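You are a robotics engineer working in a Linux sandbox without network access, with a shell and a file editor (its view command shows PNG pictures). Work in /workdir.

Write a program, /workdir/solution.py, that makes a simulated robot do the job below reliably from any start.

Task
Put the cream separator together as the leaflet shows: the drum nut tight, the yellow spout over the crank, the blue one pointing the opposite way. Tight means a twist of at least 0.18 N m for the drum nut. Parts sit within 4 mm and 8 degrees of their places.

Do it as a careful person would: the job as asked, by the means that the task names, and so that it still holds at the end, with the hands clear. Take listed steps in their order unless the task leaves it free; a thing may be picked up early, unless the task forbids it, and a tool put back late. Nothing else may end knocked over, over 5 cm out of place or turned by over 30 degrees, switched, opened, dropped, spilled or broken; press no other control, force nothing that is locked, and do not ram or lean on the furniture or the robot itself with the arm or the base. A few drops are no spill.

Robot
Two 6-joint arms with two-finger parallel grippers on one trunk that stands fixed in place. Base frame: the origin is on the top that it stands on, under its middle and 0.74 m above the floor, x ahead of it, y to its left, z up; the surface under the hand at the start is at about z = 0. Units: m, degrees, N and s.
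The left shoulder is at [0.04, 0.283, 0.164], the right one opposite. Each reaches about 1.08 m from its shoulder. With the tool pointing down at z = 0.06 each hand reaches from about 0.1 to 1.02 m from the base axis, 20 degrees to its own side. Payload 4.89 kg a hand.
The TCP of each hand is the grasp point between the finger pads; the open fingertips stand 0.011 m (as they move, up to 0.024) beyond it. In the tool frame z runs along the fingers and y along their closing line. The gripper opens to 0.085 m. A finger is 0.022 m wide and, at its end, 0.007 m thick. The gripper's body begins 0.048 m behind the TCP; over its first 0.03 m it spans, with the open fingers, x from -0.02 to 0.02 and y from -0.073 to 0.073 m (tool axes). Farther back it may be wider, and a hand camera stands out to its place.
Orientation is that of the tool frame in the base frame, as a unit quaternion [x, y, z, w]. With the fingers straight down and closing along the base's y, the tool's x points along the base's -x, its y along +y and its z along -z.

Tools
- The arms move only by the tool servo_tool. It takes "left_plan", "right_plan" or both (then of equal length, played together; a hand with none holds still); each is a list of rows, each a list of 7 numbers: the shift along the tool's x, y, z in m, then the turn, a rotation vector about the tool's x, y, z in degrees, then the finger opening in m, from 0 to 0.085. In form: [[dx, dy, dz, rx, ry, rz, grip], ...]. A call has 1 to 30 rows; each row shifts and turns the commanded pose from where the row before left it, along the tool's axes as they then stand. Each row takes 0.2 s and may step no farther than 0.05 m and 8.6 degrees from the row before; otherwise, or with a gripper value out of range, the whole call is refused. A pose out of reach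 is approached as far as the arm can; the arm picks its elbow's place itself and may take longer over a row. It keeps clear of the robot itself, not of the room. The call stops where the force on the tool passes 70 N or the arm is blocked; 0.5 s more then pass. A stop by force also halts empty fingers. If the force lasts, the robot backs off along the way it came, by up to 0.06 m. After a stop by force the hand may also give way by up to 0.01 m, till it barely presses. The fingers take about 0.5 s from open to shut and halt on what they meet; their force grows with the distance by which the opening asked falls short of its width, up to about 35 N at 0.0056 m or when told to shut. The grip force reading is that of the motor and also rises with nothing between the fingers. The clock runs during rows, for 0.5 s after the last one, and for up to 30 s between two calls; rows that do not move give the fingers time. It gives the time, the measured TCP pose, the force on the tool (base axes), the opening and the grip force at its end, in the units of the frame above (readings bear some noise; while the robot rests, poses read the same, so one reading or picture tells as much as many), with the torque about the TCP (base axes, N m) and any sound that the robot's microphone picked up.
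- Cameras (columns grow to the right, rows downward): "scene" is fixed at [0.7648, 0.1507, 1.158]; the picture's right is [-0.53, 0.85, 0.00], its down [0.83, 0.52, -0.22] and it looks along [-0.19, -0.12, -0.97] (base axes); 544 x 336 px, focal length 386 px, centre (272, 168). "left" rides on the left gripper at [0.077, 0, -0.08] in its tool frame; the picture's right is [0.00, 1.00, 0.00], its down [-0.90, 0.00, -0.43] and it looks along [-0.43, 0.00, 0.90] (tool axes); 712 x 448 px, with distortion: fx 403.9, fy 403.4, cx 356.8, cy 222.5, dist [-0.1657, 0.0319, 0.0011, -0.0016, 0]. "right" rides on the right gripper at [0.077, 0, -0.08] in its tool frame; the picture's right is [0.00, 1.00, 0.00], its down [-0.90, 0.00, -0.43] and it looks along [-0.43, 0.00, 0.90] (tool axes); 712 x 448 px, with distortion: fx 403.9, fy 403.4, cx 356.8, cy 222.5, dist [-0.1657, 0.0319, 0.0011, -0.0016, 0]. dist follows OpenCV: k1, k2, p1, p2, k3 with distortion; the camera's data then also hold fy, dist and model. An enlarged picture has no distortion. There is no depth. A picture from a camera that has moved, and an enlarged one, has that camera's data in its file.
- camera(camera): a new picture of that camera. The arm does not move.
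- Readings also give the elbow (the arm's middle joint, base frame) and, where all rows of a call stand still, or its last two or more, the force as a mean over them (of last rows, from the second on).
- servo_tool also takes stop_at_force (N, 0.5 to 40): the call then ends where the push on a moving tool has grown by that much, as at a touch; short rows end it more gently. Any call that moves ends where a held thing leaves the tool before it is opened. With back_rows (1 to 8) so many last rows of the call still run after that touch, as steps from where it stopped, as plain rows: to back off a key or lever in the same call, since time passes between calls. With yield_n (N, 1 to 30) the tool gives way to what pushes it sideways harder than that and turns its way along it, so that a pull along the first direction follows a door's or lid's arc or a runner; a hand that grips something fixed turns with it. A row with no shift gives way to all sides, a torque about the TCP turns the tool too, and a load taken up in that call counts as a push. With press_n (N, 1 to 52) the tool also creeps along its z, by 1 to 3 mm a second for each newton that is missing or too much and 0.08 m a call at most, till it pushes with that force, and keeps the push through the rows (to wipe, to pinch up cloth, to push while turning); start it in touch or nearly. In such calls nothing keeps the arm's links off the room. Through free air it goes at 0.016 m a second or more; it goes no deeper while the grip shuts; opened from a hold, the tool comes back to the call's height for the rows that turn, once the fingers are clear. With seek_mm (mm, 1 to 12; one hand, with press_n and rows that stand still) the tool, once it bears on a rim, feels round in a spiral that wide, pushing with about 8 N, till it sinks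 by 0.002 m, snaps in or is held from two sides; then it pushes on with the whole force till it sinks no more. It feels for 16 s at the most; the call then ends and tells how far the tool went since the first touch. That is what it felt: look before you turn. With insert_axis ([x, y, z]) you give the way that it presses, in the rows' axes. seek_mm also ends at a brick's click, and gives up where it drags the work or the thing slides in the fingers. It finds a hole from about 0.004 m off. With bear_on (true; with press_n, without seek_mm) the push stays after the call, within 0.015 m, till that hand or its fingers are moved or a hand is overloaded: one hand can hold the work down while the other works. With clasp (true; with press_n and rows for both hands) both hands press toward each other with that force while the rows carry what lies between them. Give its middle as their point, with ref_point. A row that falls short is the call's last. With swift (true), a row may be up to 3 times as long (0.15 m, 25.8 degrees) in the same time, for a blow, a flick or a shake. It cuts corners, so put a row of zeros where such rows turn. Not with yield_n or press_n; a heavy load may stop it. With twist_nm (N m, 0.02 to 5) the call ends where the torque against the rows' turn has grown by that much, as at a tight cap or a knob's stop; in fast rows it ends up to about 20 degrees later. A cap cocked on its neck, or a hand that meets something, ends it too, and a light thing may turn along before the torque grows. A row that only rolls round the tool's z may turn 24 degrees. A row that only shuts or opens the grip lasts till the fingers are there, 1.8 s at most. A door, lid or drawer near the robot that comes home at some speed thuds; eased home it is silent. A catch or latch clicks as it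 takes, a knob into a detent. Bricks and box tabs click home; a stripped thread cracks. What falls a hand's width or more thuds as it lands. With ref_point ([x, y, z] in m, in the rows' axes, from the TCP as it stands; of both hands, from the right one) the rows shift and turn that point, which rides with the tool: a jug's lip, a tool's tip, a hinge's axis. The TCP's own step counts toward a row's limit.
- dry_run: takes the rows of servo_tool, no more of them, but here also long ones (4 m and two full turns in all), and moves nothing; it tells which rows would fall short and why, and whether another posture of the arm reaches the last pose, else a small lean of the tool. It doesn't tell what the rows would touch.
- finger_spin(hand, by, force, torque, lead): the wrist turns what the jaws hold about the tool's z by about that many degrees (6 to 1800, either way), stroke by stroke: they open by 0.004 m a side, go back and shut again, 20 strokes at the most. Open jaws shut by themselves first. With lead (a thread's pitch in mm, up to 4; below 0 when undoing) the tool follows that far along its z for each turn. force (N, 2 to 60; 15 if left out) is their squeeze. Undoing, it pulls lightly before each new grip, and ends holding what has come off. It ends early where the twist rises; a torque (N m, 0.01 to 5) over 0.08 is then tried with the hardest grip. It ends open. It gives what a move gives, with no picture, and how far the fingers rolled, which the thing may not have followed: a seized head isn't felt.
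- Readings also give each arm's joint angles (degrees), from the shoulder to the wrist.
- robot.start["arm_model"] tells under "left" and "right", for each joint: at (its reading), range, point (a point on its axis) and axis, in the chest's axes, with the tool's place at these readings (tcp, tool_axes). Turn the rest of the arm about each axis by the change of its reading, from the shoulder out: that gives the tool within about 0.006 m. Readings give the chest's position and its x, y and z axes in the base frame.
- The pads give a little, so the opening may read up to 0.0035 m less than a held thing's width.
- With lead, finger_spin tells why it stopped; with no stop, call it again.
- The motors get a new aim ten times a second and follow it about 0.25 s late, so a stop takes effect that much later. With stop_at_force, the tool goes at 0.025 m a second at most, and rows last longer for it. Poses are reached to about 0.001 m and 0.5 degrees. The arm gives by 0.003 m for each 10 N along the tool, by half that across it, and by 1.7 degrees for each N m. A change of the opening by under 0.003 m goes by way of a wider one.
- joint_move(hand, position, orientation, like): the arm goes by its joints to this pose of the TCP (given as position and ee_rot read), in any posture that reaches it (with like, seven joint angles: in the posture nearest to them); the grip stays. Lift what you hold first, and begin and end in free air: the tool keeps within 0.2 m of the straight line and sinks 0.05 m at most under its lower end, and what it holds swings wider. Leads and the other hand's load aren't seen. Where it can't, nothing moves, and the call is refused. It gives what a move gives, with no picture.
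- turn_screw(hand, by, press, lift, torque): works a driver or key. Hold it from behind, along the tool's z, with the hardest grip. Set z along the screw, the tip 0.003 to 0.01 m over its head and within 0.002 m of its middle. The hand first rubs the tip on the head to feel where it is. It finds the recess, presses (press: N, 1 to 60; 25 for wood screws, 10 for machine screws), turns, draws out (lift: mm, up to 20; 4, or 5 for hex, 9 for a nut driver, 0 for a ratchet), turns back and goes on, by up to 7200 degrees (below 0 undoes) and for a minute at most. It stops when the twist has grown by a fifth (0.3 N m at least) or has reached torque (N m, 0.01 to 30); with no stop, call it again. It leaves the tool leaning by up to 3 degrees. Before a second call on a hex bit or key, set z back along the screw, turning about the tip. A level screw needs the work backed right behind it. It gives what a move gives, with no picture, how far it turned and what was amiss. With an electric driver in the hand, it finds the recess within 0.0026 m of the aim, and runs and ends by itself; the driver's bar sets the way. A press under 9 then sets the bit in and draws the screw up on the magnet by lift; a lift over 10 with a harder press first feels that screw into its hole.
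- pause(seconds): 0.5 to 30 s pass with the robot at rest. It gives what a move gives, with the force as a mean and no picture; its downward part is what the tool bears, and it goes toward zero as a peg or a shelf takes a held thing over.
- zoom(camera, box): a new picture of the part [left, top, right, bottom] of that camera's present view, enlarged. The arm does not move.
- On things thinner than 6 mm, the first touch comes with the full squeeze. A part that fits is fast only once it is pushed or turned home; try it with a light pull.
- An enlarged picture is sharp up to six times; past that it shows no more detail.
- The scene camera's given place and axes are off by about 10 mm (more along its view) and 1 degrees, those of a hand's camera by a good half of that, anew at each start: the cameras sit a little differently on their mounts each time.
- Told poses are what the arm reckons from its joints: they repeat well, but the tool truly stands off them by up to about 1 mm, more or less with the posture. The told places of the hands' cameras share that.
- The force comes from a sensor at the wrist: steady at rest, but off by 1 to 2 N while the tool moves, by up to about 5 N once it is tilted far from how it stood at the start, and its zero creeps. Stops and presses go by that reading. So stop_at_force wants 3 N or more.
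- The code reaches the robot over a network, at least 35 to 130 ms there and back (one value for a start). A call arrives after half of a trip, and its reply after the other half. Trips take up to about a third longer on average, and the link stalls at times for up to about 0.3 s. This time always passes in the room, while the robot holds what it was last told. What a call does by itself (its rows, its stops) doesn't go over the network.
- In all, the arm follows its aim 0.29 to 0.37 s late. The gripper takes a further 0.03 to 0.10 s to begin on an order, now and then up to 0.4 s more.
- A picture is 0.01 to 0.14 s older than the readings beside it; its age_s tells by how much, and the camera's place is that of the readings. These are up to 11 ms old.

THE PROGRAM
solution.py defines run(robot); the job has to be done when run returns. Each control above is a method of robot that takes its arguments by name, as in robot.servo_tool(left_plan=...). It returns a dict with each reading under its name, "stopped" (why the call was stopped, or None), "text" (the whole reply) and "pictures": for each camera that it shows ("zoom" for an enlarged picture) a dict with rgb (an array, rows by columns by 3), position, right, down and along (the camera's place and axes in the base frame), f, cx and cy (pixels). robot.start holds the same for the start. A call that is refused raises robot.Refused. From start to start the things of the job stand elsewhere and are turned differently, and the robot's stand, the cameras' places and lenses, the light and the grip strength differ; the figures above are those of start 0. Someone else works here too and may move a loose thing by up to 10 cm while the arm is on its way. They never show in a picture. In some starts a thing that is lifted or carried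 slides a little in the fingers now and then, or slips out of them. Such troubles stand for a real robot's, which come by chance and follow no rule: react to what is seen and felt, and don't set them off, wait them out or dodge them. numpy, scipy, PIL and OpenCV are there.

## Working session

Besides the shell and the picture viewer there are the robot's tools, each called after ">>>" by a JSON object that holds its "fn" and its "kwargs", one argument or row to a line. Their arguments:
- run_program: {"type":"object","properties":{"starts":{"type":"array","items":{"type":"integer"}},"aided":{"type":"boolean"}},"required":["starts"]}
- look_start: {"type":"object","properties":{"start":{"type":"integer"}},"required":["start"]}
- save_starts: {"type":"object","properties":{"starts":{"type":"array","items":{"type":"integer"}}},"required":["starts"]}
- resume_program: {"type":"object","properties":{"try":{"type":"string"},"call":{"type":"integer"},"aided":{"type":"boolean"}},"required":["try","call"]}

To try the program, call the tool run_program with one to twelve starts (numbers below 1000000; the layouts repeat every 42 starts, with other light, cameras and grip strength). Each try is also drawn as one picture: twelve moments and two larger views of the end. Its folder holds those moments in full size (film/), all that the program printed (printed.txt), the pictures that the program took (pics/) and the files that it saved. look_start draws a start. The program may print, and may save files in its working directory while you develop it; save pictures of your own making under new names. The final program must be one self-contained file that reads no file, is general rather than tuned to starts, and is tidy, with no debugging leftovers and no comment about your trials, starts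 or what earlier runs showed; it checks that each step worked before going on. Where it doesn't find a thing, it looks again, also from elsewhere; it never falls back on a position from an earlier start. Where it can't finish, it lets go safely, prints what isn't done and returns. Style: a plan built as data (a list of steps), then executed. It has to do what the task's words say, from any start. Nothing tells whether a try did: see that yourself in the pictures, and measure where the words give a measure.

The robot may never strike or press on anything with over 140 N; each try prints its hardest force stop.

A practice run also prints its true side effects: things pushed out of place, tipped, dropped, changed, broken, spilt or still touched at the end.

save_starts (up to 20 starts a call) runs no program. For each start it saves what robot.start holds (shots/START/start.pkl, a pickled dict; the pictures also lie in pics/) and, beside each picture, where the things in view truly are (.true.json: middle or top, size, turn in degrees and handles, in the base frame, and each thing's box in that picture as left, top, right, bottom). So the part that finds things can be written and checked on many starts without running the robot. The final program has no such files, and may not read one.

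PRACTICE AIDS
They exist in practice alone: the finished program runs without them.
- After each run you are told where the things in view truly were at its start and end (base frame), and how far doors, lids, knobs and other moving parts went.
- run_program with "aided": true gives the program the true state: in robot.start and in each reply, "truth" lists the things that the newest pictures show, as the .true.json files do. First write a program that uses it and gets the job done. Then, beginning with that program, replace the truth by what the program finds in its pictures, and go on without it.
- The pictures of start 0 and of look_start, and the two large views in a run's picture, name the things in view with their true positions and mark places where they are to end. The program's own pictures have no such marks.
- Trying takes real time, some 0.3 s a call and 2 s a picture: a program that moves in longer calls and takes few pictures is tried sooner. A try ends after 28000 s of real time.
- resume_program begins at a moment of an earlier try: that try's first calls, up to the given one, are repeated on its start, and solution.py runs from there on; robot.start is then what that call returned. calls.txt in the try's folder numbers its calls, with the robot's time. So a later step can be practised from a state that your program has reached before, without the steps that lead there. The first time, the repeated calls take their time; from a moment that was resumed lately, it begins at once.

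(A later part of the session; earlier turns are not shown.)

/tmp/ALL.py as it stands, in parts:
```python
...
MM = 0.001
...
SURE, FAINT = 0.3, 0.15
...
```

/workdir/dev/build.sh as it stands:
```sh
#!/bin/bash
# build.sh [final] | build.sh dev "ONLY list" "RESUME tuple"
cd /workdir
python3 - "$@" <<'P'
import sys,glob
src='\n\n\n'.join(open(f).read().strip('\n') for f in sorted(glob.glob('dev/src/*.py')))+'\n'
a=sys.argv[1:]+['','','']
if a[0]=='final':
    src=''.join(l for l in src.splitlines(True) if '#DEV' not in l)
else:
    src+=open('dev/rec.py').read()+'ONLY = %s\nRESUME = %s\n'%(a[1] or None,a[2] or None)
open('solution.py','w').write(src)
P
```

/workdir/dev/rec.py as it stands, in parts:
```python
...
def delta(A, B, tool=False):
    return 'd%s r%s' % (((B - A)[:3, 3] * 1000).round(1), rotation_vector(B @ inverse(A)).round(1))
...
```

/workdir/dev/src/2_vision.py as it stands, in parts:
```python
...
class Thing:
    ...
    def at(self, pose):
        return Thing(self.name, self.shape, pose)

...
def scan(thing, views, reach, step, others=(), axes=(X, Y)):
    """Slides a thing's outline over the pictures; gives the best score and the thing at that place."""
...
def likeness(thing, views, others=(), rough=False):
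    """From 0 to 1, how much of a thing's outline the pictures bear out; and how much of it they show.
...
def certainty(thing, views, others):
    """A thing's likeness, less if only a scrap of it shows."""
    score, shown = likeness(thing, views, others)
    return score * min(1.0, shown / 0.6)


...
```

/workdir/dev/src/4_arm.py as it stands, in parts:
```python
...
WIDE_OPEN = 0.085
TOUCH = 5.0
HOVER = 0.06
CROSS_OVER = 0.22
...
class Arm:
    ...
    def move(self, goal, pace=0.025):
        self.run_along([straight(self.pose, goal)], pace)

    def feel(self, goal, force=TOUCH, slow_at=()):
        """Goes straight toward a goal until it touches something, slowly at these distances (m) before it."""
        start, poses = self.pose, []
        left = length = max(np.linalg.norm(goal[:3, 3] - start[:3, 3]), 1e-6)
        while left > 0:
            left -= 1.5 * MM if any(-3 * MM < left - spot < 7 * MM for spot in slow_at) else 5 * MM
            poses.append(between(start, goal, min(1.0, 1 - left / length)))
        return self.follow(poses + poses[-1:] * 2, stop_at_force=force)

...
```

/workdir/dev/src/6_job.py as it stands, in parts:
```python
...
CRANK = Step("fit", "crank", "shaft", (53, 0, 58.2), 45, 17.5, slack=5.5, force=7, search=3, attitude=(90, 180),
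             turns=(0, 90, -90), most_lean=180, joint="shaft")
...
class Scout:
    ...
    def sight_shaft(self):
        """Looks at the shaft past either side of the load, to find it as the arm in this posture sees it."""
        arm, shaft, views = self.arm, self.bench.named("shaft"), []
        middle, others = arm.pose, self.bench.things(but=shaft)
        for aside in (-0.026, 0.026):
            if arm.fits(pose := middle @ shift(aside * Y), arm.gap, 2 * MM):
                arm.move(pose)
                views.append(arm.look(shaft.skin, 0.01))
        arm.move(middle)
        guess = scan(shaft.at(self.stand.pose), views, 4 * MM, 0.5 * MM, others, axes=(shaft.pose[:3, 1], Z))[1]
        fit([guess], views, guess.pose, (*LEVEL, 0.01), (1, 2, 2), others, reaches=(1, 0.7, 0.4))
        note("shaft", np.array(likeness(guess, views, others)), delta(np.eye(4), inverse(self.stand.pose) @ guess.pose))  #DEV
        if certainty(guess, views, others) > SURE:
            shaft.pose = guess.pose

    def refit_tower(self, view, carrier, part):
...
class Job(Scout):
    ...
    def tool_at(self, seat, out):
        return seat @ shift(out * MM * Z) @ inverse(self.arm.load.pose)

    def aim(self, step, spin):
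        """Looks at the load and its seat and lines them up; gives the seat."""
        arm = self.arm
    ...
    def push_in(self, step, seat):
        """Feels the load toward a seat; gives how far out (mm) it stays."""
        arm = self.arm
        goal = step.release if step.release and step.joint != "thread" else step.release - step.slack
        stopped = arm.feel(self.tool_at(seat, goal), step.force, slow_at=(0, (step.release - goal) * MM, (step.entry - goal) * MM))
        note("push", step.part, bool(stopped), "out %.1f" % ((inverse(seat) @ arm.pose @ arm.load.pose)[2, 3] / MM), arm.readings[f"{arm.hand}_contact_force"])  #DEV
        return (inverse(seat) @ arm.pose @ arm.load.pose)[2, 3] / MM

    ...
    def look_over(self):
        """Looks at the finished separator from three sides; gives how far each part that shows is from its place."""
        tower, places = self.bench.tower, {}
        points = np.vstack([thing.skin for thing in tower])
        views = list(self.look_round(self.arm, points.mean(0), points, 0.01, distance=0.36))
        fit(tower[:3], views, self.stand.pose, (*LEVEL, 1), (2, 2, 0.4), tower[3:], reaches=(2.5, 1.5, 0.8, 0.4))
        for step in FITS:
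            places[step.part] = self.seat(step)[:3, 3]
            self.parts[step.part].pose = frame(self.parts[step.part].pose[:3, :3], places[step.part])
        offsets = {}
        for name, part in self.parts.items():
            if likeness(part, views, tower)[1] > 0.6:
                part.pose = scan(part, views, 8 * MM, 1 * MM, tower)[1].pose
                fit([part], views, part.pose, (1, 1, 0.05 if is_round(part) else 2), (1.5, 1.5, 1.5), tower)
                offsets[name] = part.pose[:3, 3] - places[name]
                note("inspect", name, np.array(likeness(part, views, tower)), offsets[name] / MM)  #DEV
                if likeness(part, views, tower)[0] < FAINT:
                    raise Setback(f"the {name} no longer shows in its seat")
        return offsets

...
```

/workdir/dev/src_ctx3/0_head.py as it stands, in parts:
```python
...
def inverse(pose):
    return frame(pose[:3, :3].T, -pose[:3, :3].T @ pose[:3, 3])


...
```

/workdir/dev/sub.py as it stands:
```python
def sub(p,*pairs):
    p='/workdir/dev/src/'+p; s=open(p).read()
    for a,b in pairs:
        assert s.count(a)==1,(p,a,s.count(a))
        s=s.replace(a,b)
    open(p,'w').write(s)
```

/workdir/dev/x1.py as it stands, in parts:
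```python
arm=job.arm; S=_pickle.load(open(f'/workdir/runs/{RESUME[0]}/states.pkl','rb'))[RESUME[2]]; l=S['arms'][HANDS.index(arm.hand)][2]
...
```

```bash
cd /workdir; cat dev/src/3_bench.py dev/src/5_grips.py
```

```text
# ---------------------------------------------------------------- the bench and what lies on it

SURE, FAINT = 0.3, 0.15
TILE = 0.08
BERTH = 7 * MM


def tipped(*angles):
    return [turn(X, angle) for angle in angles]


# How a part may lie: the usual ways, and those after a fall. The crank can stand propped on its hub and the end of
# its arm, and topples that way when set down on the far edge of its hub.
UPRIGHT, PROPPED, TOPPLING = tipped(0), [turn(Y, 25.6)], [turn(Y, -32)]
USUAL = {"crank": tipped(90)}
FALLEN = {"drum base": tipped(50, 90, 112), "disc": tipped(141, 180), "hood": tipped(90, 127, 180), "nut": tipped(90),
          "float": tipped(90, 124, 180), "chamber": tipped(90, 180), "bowl": tipped(66, 90, 180), "spout": tipped(180),
          "crank": tipped(-90) + PROPPED + [turn(Y, angle) for angle in (-137.3, -90, 90)]}


def is_round(thing):
    return thing.kind not in ("spout", "crank")


def tint_fits(thing, views):
    """Whether the pictures show the part's colour, for those parts that have one."""
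    body = thing.shape.skin[np.hypot(*thing.shape.skin[:, :2].T) < 57 * MM]
    colours = np.vstack([view.colours(carry(thing.pose, body)) for view in views])
    red, green, blue = np.median(colours, axis=0) if len(colours) else np.zeros(3)
    return {"blue spout": blue > 0.9 * red, "yellow spout": blue < 0.65 * red,
            "float": green < 0.66 * red, "crank": red < 0.55}.get(thing.name, True)


class Bench:
    """What is known to be where: the board, the growing separator and the loose parts."""

    def __init__(self):
        self.board = Thing("board", BOARD, shift([0.55, 0, 0]))
        self.leaflet = Thing("leaflet", LEAFLET)
        self.fixtures, self.tower, self.loose = [self.leaflet], [], []

    def things(self, but=None):
        return [t for t in (*self.fixtures, *self.tower, *self.loose) if t is not but and t.pose is not None]

    def named(self, name):
        return next(thing for thing in self.tower if thing.name == name)

    def inset(self, points):
        """How far points lie within the board's edge."""
        return (BOARD_HALF - np.abs(carry(inverse(self.board.pose), points)[..., :2])).min(-1)

    def clearance(self, points, but=None, reach=0.04):
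        """How far the nearest of the points is from the table and all on it; anything beyond the reach is as good.
        What stands out of the separator shifts at the lightest touch and gets a wider berth."""
        low, high = points.min(0), points.max(0)
        least = min(reach, low[2])
        for thing in (self.board, *self.things(but)):
            berth = BERTH * (thing in self.tower and thing.kind in ("spout", "bowl"))
            middle, half = thing.middle, np.abs(thing.pose[:3, :3]) @ thing.shape.half + max(least, 0) + berth
            if (middle - half < high).all() and (middle + half > low).all():
                least = (thing.distance(points[(np.abs(points - middle) < half).all(1)]) - berth).min(initial=least)
        return least

    def lying(self, part, rotation, spot, level):
        """The part turned like this, with its middle over a spot and its lowest point on a level."""
        turned = part.at(rotation)
        return part.at(shift([*(spot - turned.middle)[:2], level - turned.skin[:, 2].min()]) @ rotation)

    def rests(self, part, spot, attitudes):
        """The ways the part could lie near a spot: flat on the board or the table, or leaning on the board's edge."""
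        inset = self.inset(spot)
        levels = [BOARD_TOP] * int(inset > -TILE / 2) + [0.0] * int(inset < TILE / 2)
        if part.kind == "disc" and attitudes is UPRIGHT:
            levels.append(BOARD_TOP + PEG_LIFT)
        for attitude, level in product(attitudes, levels):
            for yaw in [0] if abs(attitude[2, 2]) > 0.99 else range(0, 360, 20):
                yield self.lying(part, turn(Z, yaw) @ attitude, spot, level)
        if attitudes is not UPRIGHT or part.kind in ("drum base", "disc"):
            return
        local = carry(inverse(self.board.pose), spot) * [1, 1, 0]
        foot = 2 * part.shape.profile[part.shape.profile[:, 1] < 2.5 * MM, 0].max()
        for axis, share in product((0, 1), (0.58, 0.7, 0.85)):
            out = np.sign(local[axis] + 1e-9) * np.eye(3)[axis]
            beyond = local @ out - BOARD_HALF[axis]
            if abs(beyond) < 0.7 * TILE and inset > -0.7 * TILE:
                lean = turn(np.cross(Z, out), np.degrees(np.arcsin(BOARD_TOP / (share * foot))))
                yield part.at(self.board.pose @ shift(local - beyond * out + BOARD_TOP * Z) @ lean
                              @ shift((share - 0.5) * foot * out))

    def free_places(self, part, attitudes):
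        """(penalty, pose) pairs in which a part could be put down on empty stretches of the board."""
        places, spots = [], carry(self.board.pose, lattice(0.4, 0.03))
        spots = spots[self.inset(spots) > min(part.shape.radius, 0.06) + 0.01]
        around = lattice(part.shape.radius, 0.015)
        around = around[np.linalg.norm(around, axis=1) < part.shape.radius + 0.005] + (BOARD_TOP + 0.022) * Z
        for handy in product([0.53], (0.22, -0.22, 0.34, -0.34), [0]):
            for spot in sorted(spots, key=lambda spot: np.linalg.norm(spot - handy)):
                if self.clearance(spot + around, but=part) > 0.021:
                    places += [(0.0, self.lying(part, turn(Z, yaw) @ attitude, spot, BOARD_TOP).pose)
                               for yaw, attitude in product(range(0, 360, 30), attitudes)]
                    break
        return places

    def could_rest(self, part):
        """Whether a part in this pose would neither hang in the air nor stick in the board."""
        gap = min(self.board.distance(part.skin).min(), part.skin[:, 2].min())
        overhangs = part.skin[:, 2].min() > BOARD_TOP / 2 and self.inset(part.middle) < -5 * MM
        return -3.5 * MM < gap < 3.5 * MM + PEG_LIFT * (part.kind == "disc") and not overhangs

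    def refine(self, part, views):
        """Fits a resting part to the pictures from a rough guess; gives its likeness."""
        others, flat = self.things(but=part), tilt_of(part.pose) < 3
        guess = part
        if part.kind == "spout":
            guess = best_of([part.turned(Z, yaw, part.pose[:3, 3]) for yaw in range(0, 360, 5)], views, 0, 2 * MM, others)
        elif not flat:
            guess = best_of([part.turned(Z, yaw) for yaw in range(-12, 13, 4)], views, 4 * MM, 1 * MM, others)
        part.pose = scan(guess, views, 3 * MM, 0.75 * MM, others, axes=(X, Y) if flat else (X, Y, Z))[1].pose
        return self.polish(part, views, others)

    @staticmethod
    def polish(part, views, others):
        flat = tilt_of(part.pose) < 3
        tilt, rise = (1, 2 if part.kind == "disc" else 1) if flat else (6, 3)
        fit([part], views, part.pose @ shift(part.shape.middle), (tilt, tilt, 0.05 if is_round(part) else 6),
            (3, 3, rise), others, reaches=(2.5, 2, 1.2, 0.7, 0.4))
        return certainty(part, views, others)

    def spots(self, near=None, reach=0.0):
        """Middles of the squares that cover the table, or the part of it near a place."""
        for local in lattice(0.56, TILE) + [TILE / 2, 0, 0.022]:
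            spot = carry(self.board.pose, local)
            if -0.25 < local[0] < 0.21 and (near is None or np.abs(spot - near)[:2].max() < reach + TILE / 2):
                yield spot

    def search(self, part, views, near=None, reach=0.0, fallen=False):
        """Looks for a part among what is not yet accounted for; notes where it is and tells whether it was found."""
        others, attitudes = self.things(), FALLEN[part.kind] if fallen else USUAL.get(part.kind, UPRIGHT)
        guesses = [scan(guess, views, TILE / 2, 2 * MM, others) for spot in self.spots(near, reach)
                   for guess in self.rests(part, spot, attitudes)]
        found, lead = [], FAINT
        for promise, guess in sorted(guesses, key=lambda pair: -pair[0]):
            if promise < max(FAINT, 0.65 * lead) or len(found) == 8:
                break
            seen = [view for view in views if view.shows(guess.middle, guess.shape.radius / 2)]
            if seen and tint_fits(guess, seen) and not any(other.overlaps(guess) for other in others):
                score = self.refine(guess, seen) * self.could_rest(guess)
                found.append((score, guess))
                lead = max(lead, promise * (score > SURE))
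        score, best = max(found, key=lambda pair: pair[0], default=(0.0, None))
        note("search", part.name, fallen, round(score, 2), best)  #DEV
        if score > SURE:
            part.pose = best.pose
        elif score > FAINT and part.hint is None:
            part.hint = best.middle
        return score > SURE

    def line_up_tower(self, views):
        """Refits the separator as a whole to pictures from several sides."""
        fit(self.tower, views, self.tower[0].pose, (*LEVEL, 1), (2, 2, 0.4), reaches=(2.5, 1.5, 0.8, 0.4))

    def search_tower(self, part, seat, views):
        """Looks for a part in its seat or caught anywhere near it; notes where it is and tells whether it was found."""
        seated, others = part.at(seat), self.things()
        guesses = [(1.0, scan(seated, views, 3 * MM, 1 * MM, others, axes=(X, Y, Z))[1])]
        leans = [(0, 0), *product((12, 25, 42, 65, 90, 135), range(0, 360, 45)), (180, 0)]
        for (lean, toward), yaw in product(leans, [0] if is_round(part) else range(-24, 25, 12)):
            if lean < 30 or part.shape.radius < 0.06:
                guess = part.at(shift(0.035 * seat[:3, 2]) @ seat @ turn(Z, yaw)).turned(heading(toward), lean)
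                guesses.append(scan(guess, views, 0.045, 3 * MM, others, axes=(X, Y, Z)))
        found = []
        for _, guess in sorted(guesses, key=lambda pair: -pair[0])[:8]:
            fit([guess], views, guess.pose @ shift(guess.shape.middle), (6, 6, 0.05 if is_round(part) else 6), (3, 3, 3),
                others, reaches=(3, 2.5, 2, 1.2, 0.7, 0.4))
            taken = any(other.shape is part.shape and np.linalg.norm(other.middle - guess.middle) < 3 * MM for other in others)
            if not taken and -4 * MM < min(other.distance(guess.skin).min() for other in self.tower) < 4 * MM:
                found.append((certainty(guess, views, others), guess))
        score, best = max(found, key=lambda pair: pair[0], default=(0.0, None))
        note("search tower", part.name, round(score, 2), best)  #DEV
        if score > SURE:
            part.pose = best.pose
        return score > SURE

    def find_board(self, views):
        """Finds the board, first roughly by where the wood turns redder but no darker, then by its edges."""
        cell, side = 5 * MM, 321
        cells = lattice(cell * (side // 2), cell) + [0.55, 0, BOARD_TOP]
        colours = np.full(cells.shape, np.nan)
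        for view in views:
            colours[view.shows(cells)] = np.log(view.colours(cells))
        index = lambda offsets: np.round(offsets[:, :2] / cell).astype(int) @ [1, side]
        places, trials = index(lattice(0.2, cell)) + len(cells) // 2, []
        for yaw in range(-8, 9, 2):
            rim, along = (carry(turn(Z, yaw), BOARD.edges[:, i:i + 3]) for i in (0, 3))
            inner, outer = (colours[places[:, None] + index(rim + way * np.cross(Z, along))] for way in (0.008, -0.008))
            red, green, _ = (inner - outer).T
            scores = ((np.abs(red) < 0.2) * ((np.abs(red - green - 0.18) < 0.11) * 1 - (red < green))).sum(0)
            trials.append((scores.max(), shift(cells[places[scores.argmax()]] * [1, 1, 0]) @ turn(Z, yaw)))
        rough = self.board.at(max(trials, key=lambda trial: trial[0])[1])
        guesses = [rough.turned(Z, yaw) for yaw in (-1, 0, 1)]
        self.board = best_of(guesses, views, 0.009, 3 * MM, self.tower)
        fit([self.board], views, self.board.pose, (*LEVEL, 1), (4, 4, 0.2), self.tower, reaches=(5, 3.5, 2, 1))

    def find_leaflet(self, views):
        """Looks for the leaflet before the robot; notes where it is and tells whether it was found."""
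        found = []
        for ahead, aside in product((0.26, 0.38), np.arange(-0.24, 0.25, 0.12)):
            guesses = [self.leaflet.at(shift([ahead, aside, 0]) @ turn(Z, yaw)) for yaw in range(-30, 31, 2)]
            guess = best_of(guesses, views, 0.064, 4 * MM)
            fit([guess], views, guess.pose, (*LEVEL, 2), (4, 4, 0.2), reaches=(5, 3.5, 2))
            found.append((likeness(guess, views, rough=True)[0], guess.pose))
        score, pose = max(found, key=lambda pair: pair[0])
        note("leaflet", desc(pose), np.array(sorted(f[0] for f in found)))  #DEV
        if score > 0.35:
            self.leaflet.pose = pose
        return score > 0.35

    def place_for_leaflet(self, aside):
        """Square to the robot, this far aside of its middle and as far ahead as there is room to slide it."""
        others = np.vstack([thing.skin for thing in (self.board, *self.things(but=self.leaflet))])
        room = lambda pose: self.leaflet.at(pose).distance(others).min()
        for ahead in np.arange(0.40, 0.26, -0.01):
            place = shift([ahead, aside, 0])
            way = [between(self.leaflet.pose, place, share) for share in np.linspace(0, 1, 8)]
            if room(place) > 0.035 and all(room(pose) > min(0.015, room(way[0]) - 2 * MM) for pose in way):
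                return place
        return shift([self.leaflet.pose[0, 3], aside, 0])
# ---------------------------------------------------------------- choosing a hand and a grip

STEEPEST_PICK = 58
LIFT = 0.04
REGRIP, MAKE_WAY, LAST_RESORT = 1.5, 0.7, 25.0


@dataclass(frozen=True)
class Hold:
    """Where the pads meet a part (mm), how wide it is there and how far the fingertips reach past that point."""
    point: tuple
    width: float
    bite: float
    play: float = 8
    bearings: tuple = (0,)
    penalty: float = 0.0

    @property
    def opening(self):
        return (self.width + 2 * self.play) * MM

    def grip(self, bearing, lean):
        """The tool's pose in the part's frame."""
        reach = self.bite * MM - fingertip(self.width * MM)
        return shift(np.array(self.point) * MM) @ turn(Z, bearing) @ turn(Y, lean) @ DOWN @ shift(reach * Z)


HOLDS = {
    "drum base": [Hold((0, 0, 54), 14, 14, play=11)],
    "disc": [Hold((0, 0, 2.5), 48, 3.5)],
    "hood": [Hold((0, 0, 14), 58, 7)],
    "nut": [Hold((0, 0, 7), 27.6, 5)],
    "spout": [Hold((70, 0, 25.5), 22, 7), Hold((70, 0, 25.5), 22, 7, bearings=(180,), penalty=1.5)],
    "chamber": [Hold((0, 0, 33), 46.8, 5.5, play=6), Hold((0, 54, 47), 4.8, 9, penalty=1.0)],
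    "float": [Hold((0, 0, 21), 14, 6.5)],
    "bowl": [Hold((0, 67.8, 53), 4.4, 9, play=10)],
    "crank": [Hold((38, 0, 44.5), 18, 7, play=7, bearings=tuple(range(0, 360, 30)))],
}


@dataclass(eq=False)
class Move:
    """A way to carry a part from one pose to another; `grip` is the tool's pose in the part's frame."""
    cost: float = np.inf
    arm: Arm = None
    hold: Hold = None
    grip: np.ndarray = None
    source: np.ndarray = None
    goal: np.ndarray = None
    poses: list = None          # those that the tool goes through
    final: bool = True

    def __lt__(self, other):
        return self.cost < other.cost

    def resembles(self, other):
        return self.arm is other.arm and self.hold is other.hold and angle_between(self.grip[:3, 2], other.grip[:3, 2]) < 15


def alike(part, pose):
    """The (penalty, pose) pairs that amount to the same for this part."""
    return [(0.0, pose @ turn(Z, yaw)) for yaw in (range(0, 360, 10) if is_round(part) else [0])]


def ranked(arm, places, grip, steepest=180):
    """The (penalty, pose) places that an arm can reach with a grip, the easiest first."""
    tools = np.array([pose for _, pose in places]).reshape(-1, 4, 4) @ grip
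    upright = np.flatnonzero(tools[:, 2, 2] <= -np.cos(np.radians(steepest)))
    costs = [(places[i][0] + strain, places[i][1]) for i, strain in zip(upright, arm.strain(tools[upright])) if strain < np.inf]
    return sorted(costs, key=lambda place: place[0])


def way_out(pose, way_in=0.0):
    """Where a part is when just clear of a place: back along its axis from a seat, else lifted."""
    return pose @ shift(way_in * Z) if way_in else shift(LIFT * Z) @ pose


def as_it_lies(part):
    return [frame(part.pose[:3, :3])]


def stages_for(part):
    """The attitudes in which a part may be put down on its way, the last one first."""
    if part.kind == "crank":
        on_its_back = angle_between(part.pose[2, :3], PROPPED[0][2, :3]) > 105
        return TOPPLING if on_its_back else PROPPED, as_it_lies(part)
    return (UPRIGHT,) if tilt_of(part.pose) < 45 else (UPRIGHT, tipped(90), as_it_lies(part))


class Planner:
    """Chooses moves for one part, and shies away from grips that have failed on it more than once."""

    def __init__(self, arms, bench, part):
        self.arms, self.bench, self.part = arms, bench, part
        self.chosen, self.failed = [], []

    def blame(self):
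        """Notes that the last move chosen has failed."""
        self.chosen, self.failed = [], self.failed + self.chosen

    def roomiest(self, arm, hold, places, grip, way_in=0.0):
        """The best of these ranked places that leaves the hand room to come, close, open and go."""
        best, shut = (np.inf, None), hold.width * MM
        for cost, pose in places:
            tool, outside = pose @ grip, way_out(pose, way_in) @ grip
            states = [(tool @ shift(-back * Z), hold.opening) for back in (0, HOVER / 2, HOVER)]
            states += [(between(tool, outside, share), shut) for share in (0, 0.5, 1)]
            states += [(outside @ shift(-0.05 * Z), shut)] * (way_in > 0)
            if cost < best[0] and all(arm.room(*state, but=self.part) > 0.3 * MM for state in states):
                cost += 1 - np.clip(arm.room(shift(0.012 * Z) @ tool, hold.opening, but=self.part) / 0.012, 0, 1)
                cost += MAKE_WAY * arm.brushes([tool, outside], self.bench.leaflet, 5 * MM)
                best = min(best, (cost, pose), key=lambda place: place[0])
        return best

    def candidates(self, sources, goals, most_lean):
        """Moves that are within reach, costed as if nothing were in the way, each with its ranked sources and goals."""
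        for hold, lean in product(HOLDS[self.part.kind], range(-170, 181, 10)):
            for bearing in hold.bearings if abs(lean) <= most_lean else ():
                grip = hold.grip(bearing, lean)
                for arm in self.arms:
                    if (picks := ranked(arm, sources, grip, STEEPEST_PICK)) and (places := ranked(arm, goals, grip)):
                        move = Move(picks[0][0] + places[0][0], arm, hold, grip)
                        move.cost += hold.penalty + 0.4 * abs(np.sin(np.radians(2 * lean)))
                        move.cost += 0.7 * sum(map(move.resembles, self.failed[1:]))
                        yield move, picks, places

    def work_out(self, move, picks, places, way_in):
        """A candidate with its source, goal and true cost, for each depth of its grip that there is room for."""
        arm, hold = move.arm, move.hold
        for shallower in np.arange(0, min(hold.bite, 7), 2)[::-1]:
            grip = move.grip @ shift(-shallower * MM * Z)
            if self.part.shape.distance(carry(grip, arm.outline((hold.width + 4) * MM, None))).min() <= 0:
                break
            setting, goal = self.roomiest(arm, hold, places, grip, way_in)
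            taking, source = self.roomiest(arm, hold, picks if goal is not None else [], grip)
            if source is None:
                break
            cost = move.cost + taking - picks[0][0] + setting - places[0][0] + shallower / hold.bite
            yield Move(cost, arm, hold, grip, source, goal)

    def rehearse(self, move, way_in):
        """Notes the poses that a move goes through; tells whether there is a way from its one end to the other."""
        ends = [move.source @ move.grip, move.goal @ move.grip]
        finder = Pathfinder(move.arm, move.hold.width * MM, self.part.at(inverse(move.grip)), self.part, mind_leaflet=False)
        legs = finder.route(way_out(move.source) @ move.grip, way_out(move.goal, way_in) @ move.grip)
        move.poses = ends + [end @ shift(-HOVER * Z) for end in ends] + [pose for leg in legs or () for pose in paced(leg)]
        return bool(legs)

    def choose(self, sources, goals, step=None):
        """The best single move from one of the sources to one of the goals, which may be the seats of a step."""
        most_lean, way_in = (step.most_lean, step.start * MM) if step else (180, 0.0)
        queue, blocked = sorted(self.candidates(sources, goals, most_lean), key=lambda entry: entry[0]), []
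        while queue:
            move, picks, places = heappop(queue)
            if any(map(move.resembles, blocked)):
                continue
            if move.source is None:
                for worked_out in self.work_out(move, picks, places, way_in):
                    heappush(queue, (worked_out, picks, places))
            elif self.rehearse(move, way_in):
                return move
            else:
                blocked.append(move)
        return Move()

    def next_move(self, goals, stages=(), step=None):
        """The first move of the easiest way to a goal, which may lead over places where the part is put down and
        taken anew. Its cost is that of the whole way."""
        best = self.choose(alike(self.part, self.part.pose), goals, step)
        places = self.bench.free_places(self.part, stages[0]) if stages and best.cost > 2 * REGRIP else []
        for _ in range(3):
            onward = self.choose(places, goals, step)
            if onward.cost + 2 * REGRIP >= best.cost:
                break
            first = self.next_move(alike(self.part, onward.source), stages[1:])
            first.cost, first.final = first.cost + onward.cost + REGRIP, False
            best = min(best, first)
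            places = [place for place in places if place[1] is not onward.source and best.cost > onward.cost + 3.5 * REGRIP]
        return best

    def decide(self, goals, stages, step=None):
        move = self.next_move(goals, stages, step)
        if not move.arm:
            raise Setback(f"no hand can get hold of the {self.part.name}")
        note("move", self.part.name, move.final, move.arm.hand, round(move.cost, 2), "d", move.grip[:3, 2].round(2), "to", desc(move.goal))  #DEV
        self.chosen = [move]
        return move
```

```bash
cd /workdir; python3 - <<'P'
exec(open('dev/sub.py').read())
sub('4_arm.py',
('''    def feel(self, goal, force=TOUCH, slow_at=()):
        """Goes straight toward a goal until it touches something, slowly at these distances (m) before it."""''',
'''    def feel(self, goal, force=TOUCH, slow_at=(), crawl=1.5 * MM):
        """Goes straight toward a goal until it touches something, at a crawl at these distances (m) before it."""'''),
('left -= 1.5 * MM if any(','left -= crawl if any('),
('TOUCH = 5.0\n','TOUCH, LIGHT_TOUCH = 5.0, 4.0\n'))
sub('6_job.py',
('''        """Looks at the shaft past either side of the load, to find it as the arm in this posture sees it."""''',
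'''        """Looks at the shaft past either side of the load; gives how far it is displaced as this posture sees it."""'''),
('''        guess = scan(shaft.at(self.stand.pose), views, 4 * MM''','''        guess = scan(shaft, views, 4 * MM'''),
('''delta(np.eye(4), inverse(self.stand.pose) @ guess.pose))  #DEV
        if certainty(guess, views, others) > SURE:
            shaft.pose = guess.pose
''','''delta(np.eye(4), inverse(shaft.pose) @ guess.pose))  #DEV
        return guess.pose @ inverse(shaft.pose) if certainty(guess, views, others) > SURE else np.eye(4)
'''),
('''                break
        return seat

    def push_in''','''                break
        if step.joint == "shaft":
            seat = self.sight_shaft() @ seat
            arm.move(self.tool_at(seat, step.start))
        return seat

    def push_in'''),
('''        stopped = arm.feel(self.tool_at(seat, goal), step.force, slow_at=(0, (step.release - goal) * MM, (step.entry - goal) * MM))
''','''        stopped = step.joint == "shaft" and arm.feel(self.tool_at(seat, step.entry - 6.5), LIGHT_TOUCH, (0, 3 * MM), 0.6 * MM)
        if not stopped:
            stopped = arm.feel(self.tool_at(seat, goal), step.force, [(out - goal) * MM for out in (goal, step.release, step.entry)])
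'''),
('''        """Feels the load toward a seat; gives how far out (mm) it stays."""''','''        """Feels the load toward a seat, very lightly over a shaft's end; gives how far out (mm) it stays."""'''),
('''        """Looks at the finished separator from three sides; gives how far each part that shows is from its place."""''',
'''        """Looks at the finished separator from three sides; gives how far each stacked part that shows is off its place."""'''),
('''            if likeness(part, views, tower)[1] > 0.6:
                part.pose''','''            if name != CRANK.part and likeness(part, views, tower)[1] > 0.6:
                part.pose'''),
)
P
grep -n "def push_in" -A10 dev/src/6_job.py; cat dev/runs.txt; cat dev/s1.py | head -40; cat dev/all.sh; cat dev/p1b.py
```

```text
455:    def push_in(self, step, seat):
456-        """Feels the load toward a seat, very lightly over a shaft's end; gives how far out (mm) it stays."""
457-        arm = self.arm
458-        goal = step.release if step.release and step.joint != "thread" else step.release - step.slack
459-        stopped = step.joint == "shaft" and arm.feel(self.tool_at(seat, step.entry - 6.5), LIGHT_TOUCH, (0, 3 * MM), 0.6 * MM)
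460-        if not stopped:
461-            stopped = arm.feel(self.tool_at(seat, goal), step.force, [(out - goal) * MM for out in (goal, step.release, step.entry)])
462-        note("push", step.part, bool(stopped), "out %.1f" % ((inverse(seat) @ arm.pose @ arm.load.pose)[2, 3] / MM), arm.readings[f"{arm.hand}_contact_force"])  #DEV
463-        return (inverse(seat) @ arm.pose @ arm.load.pose)[2, 3] / MM
464-
465-    def has_swung(self, step):
013_start0 013_start8 014_start43 014_start47 014_start48 014_start49 014_start53 014_start54 014_start56 014_start57 014_start60 014_start61 009_start2 009_start4 010_start9
exec(open('/workdir/dev/s0.py').read())
N=[]
def note(*a): N.append(a)
for run in sys.argv[1:]:
    job,true,R,Lf,V=load(run); views=R[:4]+Lf[:4]; t0=time.time()
    job.bench.find_board(views); b=true.bench.board; o=run
    if run>'013':
        W=[v for v in V if v.focal<400]; job.bench.find_leaflet(W[:2]); sc=N[-1][2]
        o+=' leaf %.2f/%.2f'%(sc[-1],max(x for x in sc if x<sc[-1]-.08))
    for part in sorted(job.parts.values(), key=lambda part: SEARCH_ORDER.index(part.kind)):
        ok=job.bench.search(part,views); sc,best=N[-1][3:5]
        if ok and part.kind=='disc' and part.pose[2,3]>BOARD_TOP+PEG_LIFT/2: job.bench.fixtures.append(Thing("peg", PEG, shift([*part.pose[:2, 3], BOARD_TOP])))
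        T=[t for t in true.parts.values() if t.pose is not None and (t.name==part.name or t.kind==part.kind=='disc')]
        d=min([np.linalg.norm(t.middle-best.middle)*1000 for t in T]+[999]) if best else 999
        if not ok or d>2.5 or sc<.45: o+=' %s:%s%.2f/%.0fmm'%(part.name,'' if ok else 'MISS',sc,d)
    print(o,'%.0fs'%(time.time()-t0),flush=True)
#!/bin/bash
# all.sh script args... : splits args over two processes
export OMP_NUM_THREADS=1 OPENBLAS_NUM_THREADS=1; S=$1; shift; A=(); B=(); i=0
for x in "$@"; do if ((i++%2)); then B+=($x); else A+=($x); fi; done
python3 $S "${A[@]}" >/tmp/o1 2>&1 & python3 $S "${B[@]}" >/tmp/o2 2>&1; wait; cat /tmp/o1 /tmp/o2
# offline: whole plan on true layouts (planner + routes, no pictures)
exec(open('/workdir/dev/p1.py').read().split("if __name__")[0])
class Sim(Job):
    def slide_leaflet(s,place):
        s.o+=' LEAF(%.2f,%.2f)'%tuple(place[:2,3]); leaflet=s.bench.leaflet; s.stand_clear(0)
        arm = s.arm = s.arms[int(leaflet.pose[1, 3] + place[1, 3] > 0)]
        grip = LEAFLET_LEAN @ shift([-LEAFLET_THICKNESS / 2, 0.07 * arm.side, 0.299]) @ turn(Z, -90 * arm.side) @ DOWN
        arm.travel(leaflet.pose @ grip @ shift(-HOVER * Z), 0.06); leaflet.pose=place; s.go(arm,place@grip@shift(-HOVER*Z))
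        if arm.brushes([arm.pose,place@grip],leaflet): s.o+=' SLIDEBRUSH'
    def inspect(s,_): pass
    def go(s,arm,pose): arm.readings[arm.hand+'_position']=pose[:3,3]; arm.readings[arm.hand+'_ee_rot']=Rotation.from_matrix(pose[:3,:3]).as_quat()
    def take(s,part,move):
        s.make_way(move.arm, move.poses)
        arm=s.use(move.arm); part.pose=move.source; arm.travel(part.pose@move.grip@shift(-HOVER*Z),move.hold.opening); s.go(arm,part.pose@move.grip)
        arm.readings[arm.hand+'_finger_gap']=move.hold.width*MM; arm.load=part.at(inverse(move.grip)); part.pose=None; arm.spread=move.hold.opening
        if move.cost>2 or not move.final or part.kind=='crank': s.o+=' %s%s:%s%.1f d%s'%('' if move.final else '>',part.name.split()[0],arm.hand[0],move.cost,move.grip[:3,2].round(1))+(' up%.1f z%.1f'%(move.goal[2,0],move.goal[2,2]) if part.kind=='crank' else '')
    def put_down(s,part,goal):
        s.arm.travel(shift(.03*Z)@goal@inverse(s.arm.load.pose)); s.go(s.arm,goal@inverse(s.arm.load.pose)); s.release(part)
    def insert(s,step,spin):
        s.arm.travel(s.tool_at(s.seat(step)@spin,step.start)); s.go(s.arm,s.tool_at(s.seat(step)@spin,step.release))
    def tighten(s,part): s.release(part); s.nut_tight=True
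    def check_seat(s,step,part): part.pose=part.pose@shift(-step.release*MM*Z)
    def empty_hands(s,_=None): raise RuntimeError('setback')
def run_along(a,curves,pace=0): job.go(a,curves[-1](1)); a.readings[a.hand+'_finger_gap']=a.opening if not a.load else a.gap
Arm.run_along=run_along
def sf(a,o): a.opening=o; a.readings[a.hand+'_finger_gap']=o
Arm.set_fingers=sf
def esc(a,goal): job.o+=' ESCAPE'; job.go(a,goal)
Arm.escape=esc
Job=Sim
for arg in sys.argv[1:]:
    st=int(arg.split(':')[0]); job=setup(st); job.o=''; t0=time.time(); job.leaflet_home=job.bench.leaflet.pose
    if ':' in arg:
        job.stand.pose=shift(job.stand.pose[:3,3])@turn(Z,float(arg.split(':')[1]))
        for t in job.bench.tower: t.pose=job.stand.pose
    job.stand_clear(0)
    try:
        for step in PLAN[1:-1]: getattr(job,step.action)(step)
        job.put_leaflet_back(0); job.stand_clear(0)
    except Exception as e: job.o+=' FAIL %s %r'%(step,e)
    print(arg,'yaw %.0f'%np.degrees(np.arctan2(*job.stand.pose[1::-1,0])),job.o,'%.0fs'%(time.time()-t0),flush=True)
```

```bash
cd /workdir; python3 - <<'P'
exec(open('dev/sub.py').read())
sub('6_job.py',
('''        stopped = step.joint == "shaft" and arm.feel(self.tool_at(seat, step.entry - 6.5), LIGHT_TOUCH, (0, 3 * MM), 0.6 * MM)
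        if not stopped:
''','''        stopped = step.joint == "shaft" and arm.feel(self.tool_at(seat, step.entry - 6), LIGHT_TOUCH, (0, 6 * MM), 0.6 * MM)
        if not stopped:
'''))
P
dev/build.sh dev "" "('016_start1','fit crank',268,'job.parts[\"crank\"].hint=np.array([.43,-.115,.09])')"; tail -2 solution.py
(export OMP_NUM_THREADS=1 OPENBLAS_NUM_THREADS=1; python3 dev/p1b.py $(seq 0 19) > /tmp/p1b.txt 2>&1 &)
```

```text
ONLY = None
RESUME = ('016_start1','fit crank',268,'job.parts["crank"].hint=np.array([.43,-.115,.09])')
```

>>> {"fn": "resume_program", "kwargs": {
  "try": "016_start1",
  "call": 265
}}

```text
start 1: the program ran to its end; ended at 1056 s after 102 calls; force stops 0; side effects: none; picture: runs/021_start1/film.png
truly, at the start (base frame, m): separator stand middle [0.431, -0.034, 0.071], turned -90.0 degrees; drum base middle [0.481, 0.097, 0.055], turned 156.0 degrees; cone disc middle [0.596, 0.081, 0.028], turned 90.0 degrees; cone disc middle [0.596, 0.161, 0.028], turned 90.0 degrees; cone disc middle [0.597, 0.241, 0.028], turned 90.0 degrees; cone disc middle [0.597, 0.321, 0.028], turned 90.0 degrees; drum hood middle [0.383, 0.142, 0.036], turned -26.0 degrees; skim milk spout middle [0.419, -0.258, 0.033], turned -90.0 degrees; cream spout middle [0.518, -0.354, 0.033], turned 90.0 degrees; float chamber middle [0.659, -0.201, 0.042], turned 10.0 degrees; milk float middle [0.633, -0.458, 0.028], turned -72.0 degrees; separator milk bowl middle [0.413, 0.308, 0.046], turned 180.0 degrees; separator crank middle [0.626, -0.056, 0.023], turned 90.0 degrees; drum nut middle [0.605, -0.379, 0.021], turned 63.0 degrees; separator board middle [0.52, -0.054, 0.019], turned 90.0 degrees; cream separator leaflet middle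 [0.213, -0.14, 0.133], turned 91.0 degrees
truly, at the end (base frame, m): separator stand middle [0.431, -0.034, 0.071], turned -90.0 degrees; skim milk spout middle [0.431, 0.001, 0.133], turned 90.0 degrees; cream spout middle [0.43, -0.07, 0.165], turned -90.0 degrees; float chamber middle [0.431, -0.035, 0.206], turned 29.0 degrees; separator milk bowl middle [0.431, -0.034, 0.26], turned 129.0 degrees; separator crank middle [0.431, -0.118, 0.09], turned -90.0 degrees; cream separator leaflet middle [0.213, -0.139, 0.133], turned 91.0 degrees
Setback: the crank is not where it was.
The cream separator is put together.
REAL 444 s, in calls 359 s
```

```bash
cd /workdir; cut -c1-220 runs/021_start1/notes.txt; cat /tmp/p1b.txt | cut -c1-250
```

```text
  0   0s ==== STEP fit crank
  6 788s search tower crank 0.13 crank [434.6 -99.1 167.7] t177.3 y-86.6
 10 816s search crank False 0.24 crank [ 425.9 -159.3   28.4] t92.8 y173.3
 10 816s search crank True 0.5 crank [ 428.5 -136.5   35.7] t137.1 y-96.9
 10 816s move crank False right 5.44 d [-1.  0.  0.] to [ 518.1 -353.6   19. ] t32.0 y150.0
 12 852s glance crank 0.57 d[ 0.8  4.8 -0.9] r[-1.1  0.4  0.3]
 15 858s glance crank 0.57 d[-0.5 -3.   3.3] r[-0.1 -0.3  0.2]
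 17 861s gripped crank 18.5
 21 872s load crank [0.63] d[-0.2  0.  -1. ] r[-0.2  1.2 -1. ]
 26 881s glance crank 0.17 d[2.9 1.9 1.1] r[-3.1 -6.5  0.6]
 26 881s SETBACK the crank is not where it was
 32 894s search crank False 0.18 crank [ 513.  -360.4   26.9] t91.2 y-179.9
 32 894s search crank True 0.58 crank [ 516.9 -352.3   17.4] t25.6 y150.3
 32 894s move crank True right 2.45 d [-0.  0. -1.] to [430.7 -86.5  71.7] t90.1 y-40.0
 34 915s glance crank 0.71 d[-1.  -0.3  0.7] r[ 0.7 -0.3 -0.6]
 37 920s glance crank 0.72 d[-0.1  0.1  0.3] r[ 0. -0.  0.]
 38 922s gripped crank 18.5
 42 933s load crank [0.53 0.48] d[-0.2 -0.1  0.1] r[0.4 0.1 0.1]
 42 933s tower shaft [0. 0.] all 0.42 of 0.13 d[1.1 0.2 0. ] r[ 0. -0. -0.]
 48 941s shaft [0.53 0.84] d[ 1.  -0.4  1.1] r[ 0.  0. -0.]
 50 947s push crank True out 15.1 [-2.2, -0.4, -0.7]
 53 951s load crank [0.52 0.47] d[-1.1  0.1  1.1] r[-0.3 -0.1  0.2]
 53 951s tower shaft [0. 0.] all 0.43 of 0.13 d[0. 0. 0.] r[-0. -0. -0.]
 59 959s shaft [0.55 0.83] d[ 0.9 -0.3  0.8] r[-0.  0. -0.]
 62 969s push crank True out -3.2 [-1.5, -0.7, 0.0]
 63 969s load crank [0.35 0.4 ] d[-1.4  0.  -2.4] r[-0.1 -2.6  0.2]
 66 973s tower shaft [0. 0.] all 0.41 of 0.28 d[0.  0.4 0.6] r[-0.  0. -0.]
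 66 973s seated crank 0.61 d[ 0.8 -0.2  0.8] r[-0.3 -2.8  0.4]
 66 973s ==== STEP inspect
 72 988s inspect blue spout [0.52 0.68] [-0.73 -1.4  -0.18]
 72 988s inspect yellow spout [0.51 0.72] [-0.78 -2.64 -0.41]
 72 988s inspect bowl [0.67 2.67] [-1.43 -4.65  0.72]
 72 988s move bowl True left 0.08 d [ 0.  0. -1.] to [429.2 -38.  229.4] t0.5 y-30.2
 75 997s glance bowl 0.74 d[ 0.5 -0.4  0.2] r[-0.1 -0.2  0. ]
 78 1003s glance bowl 0.65 d[0.2 0.2 0.2] r[ 0.2 -0.1 -0. ]
 79 1004s gripped bowl 4.8
 88 1020s inspect blue spout [0.53 0.67] [-1.07 -3.05 -0.8 ]
 88 1020s inspect yellow spout [0.52 0.76] [-1.22 -2.36  0.01]
 88 1020s inspect bowl [0.63 2.66] [-0.39 -0.22  1.14]
 88 1020s ==== STEP empty hands
 90 1025s ==== STEP put leaflet back
101 1056s leaflet [ 311.3 -136.5    0.1] t0.0 y1.3 [0.1  0.2  0.21 0.22 0.24 0.26 0.28 0.35 0.39 0.46]
101 1056s ==== STEP stand clear
0 yaw 89  LEAF(0.33,0.00) >crank:l5.0 d[-0. -1. -0.] up0.0 z0.0 crank:l2.5 d[-0.  -0.8 -0.6] up-0.4 z0.9 crank:l3.3 d[-0.5  0.  -0.9] up1.0 z0.0 LEAF(0.31,-0.12) 48s
1 yaw -90  LEAF(0.32,0.00) LEAF(0.32,0.04) crank:r3.3 d[-0.  -0.9 -0.3] up-0.4 z0.9 crank:r2.4 d[-0.  0. -1.] up1.0 z0.0 LEAF(0.31,-0.14) 17s
2 yaw 91  LEAF(0.31,0.00) crank:l0.6 d[-0.  -1.  -0.2] up0.0 z0.0 LEAF(0.31,-0.04) crank:l4.3 d[-0. -1.  0.] up1.0 z0.0 LEAF(0.31,-0.10) 25s
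3 yaw 89  LEAF(0.37,0.00) LEAF(0.37,-0.08) crank:l3.3 d[-0.  -0.9 -0.5] up-0.4 z0.9 crank:l2.5 d[-0.  0. -1.] up1.0 z0.0 LEAF(0.34,0.10) 18s
4 yaw -23  LEAF(0.36,0.00) crank:r0.2 d[-0. -1.  0.] up0.0 z0.0 crank:r5.0 d[-0.  -0.6 -0.8] up1.0 z0.0 LEAF(0.35,-0.05) 17s
5 yaw -9  LEAF(0.32,0.00) >crank:l4.3 d[-0.  -1.  -0.2] up0.0 z0.0 crank:l2.2 d[-0.  -0.6 -0.8] up-0.4 z0.9 crank:l4.2 d[ 0.   0.8 -0.6] up1.0 z0.0 LEAF(0.29,0.05) 26s
6 yaw 90  LEAF(0.30,0.00) LEAF(0.32,-0.08) crank:l3.7 d[-0.  -0.9 -0.5] up-0.4 z0.9 crank:l3.2 d[-0.5  0.  -0.9] up1.0 z0.0 LEAF(0.29,0.00) 21s
7 yaw 90  LEAF(0.30,0.00) LEAF(0.26,0.04) LEAF(0.33,-0.04) >crank:l7.3 d[-0.  -1.  -0.2] up0.0 z0.0 crank:l2.9 d[-0.  -0.6 -0.8] up-0.4 z0.9 crank:l3.2 d[-0.3  0.  -0.9] up1.0 z0.0 LEAF(0.31,-0.14) 70s
8 yaw -2  LEAF(0.31,0.00) LEAF(0.32,0.04) crank:r4.9 d[-0.  -0.9 -0.5] up1.0 z0.0 LEAF(0.28,-0.10) 14s
9 yaw 89  LEAF(0.36,0.00) >crank:l5.0 d[-0. -1. -0.] up0.0 z0.0 crank:l2.7 d[-0.  -0.8 -0.6] up-0.4 z0.9 crank:l3.2 d[-0.3  0.  -0.9] up1.0 z0.0 LEAF(0.34,-0.10) 32s
10 yaw -5  LEAF(0.35,0.00) LEAF(0.36,0.08) crank:r5.0 d[-0.  -0.9 -0.5] up1.0 z0.0 LEAF(0.34,-0.04) 17s
11 yaw 92  LEAF(0.31,0.00) LEAF(0.31,-0.08) crank:l3.4 d[-0.  -0.8 -0.6] up-0.4 z0.9 LEAF(0.31,0.00) crank:l3.3 d[-0.5  0.  -0.9] up1.0 z0.0 LEAF(0.31,-0.03) 49s
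12 yaw 90  LEAF(0.36,0.00) >crank:l4.7 d[-0.  -1.  -0.2] up0.0 z0.0 crank:l2.5 d[-0.  -0.6 -0.8] up-0.4 z0.9 crank:l3.3 d[-0.5  0.  -0.9] up1.0 z0.0 LEAF(0.34,0.00) 56s
13 yaw 6  LEAF(0.36,0.00) crank:r4.2 d[-0.  -1.  -0.2] up1.0 z0.0 LEAF(0.35,-0.12) 15s
```

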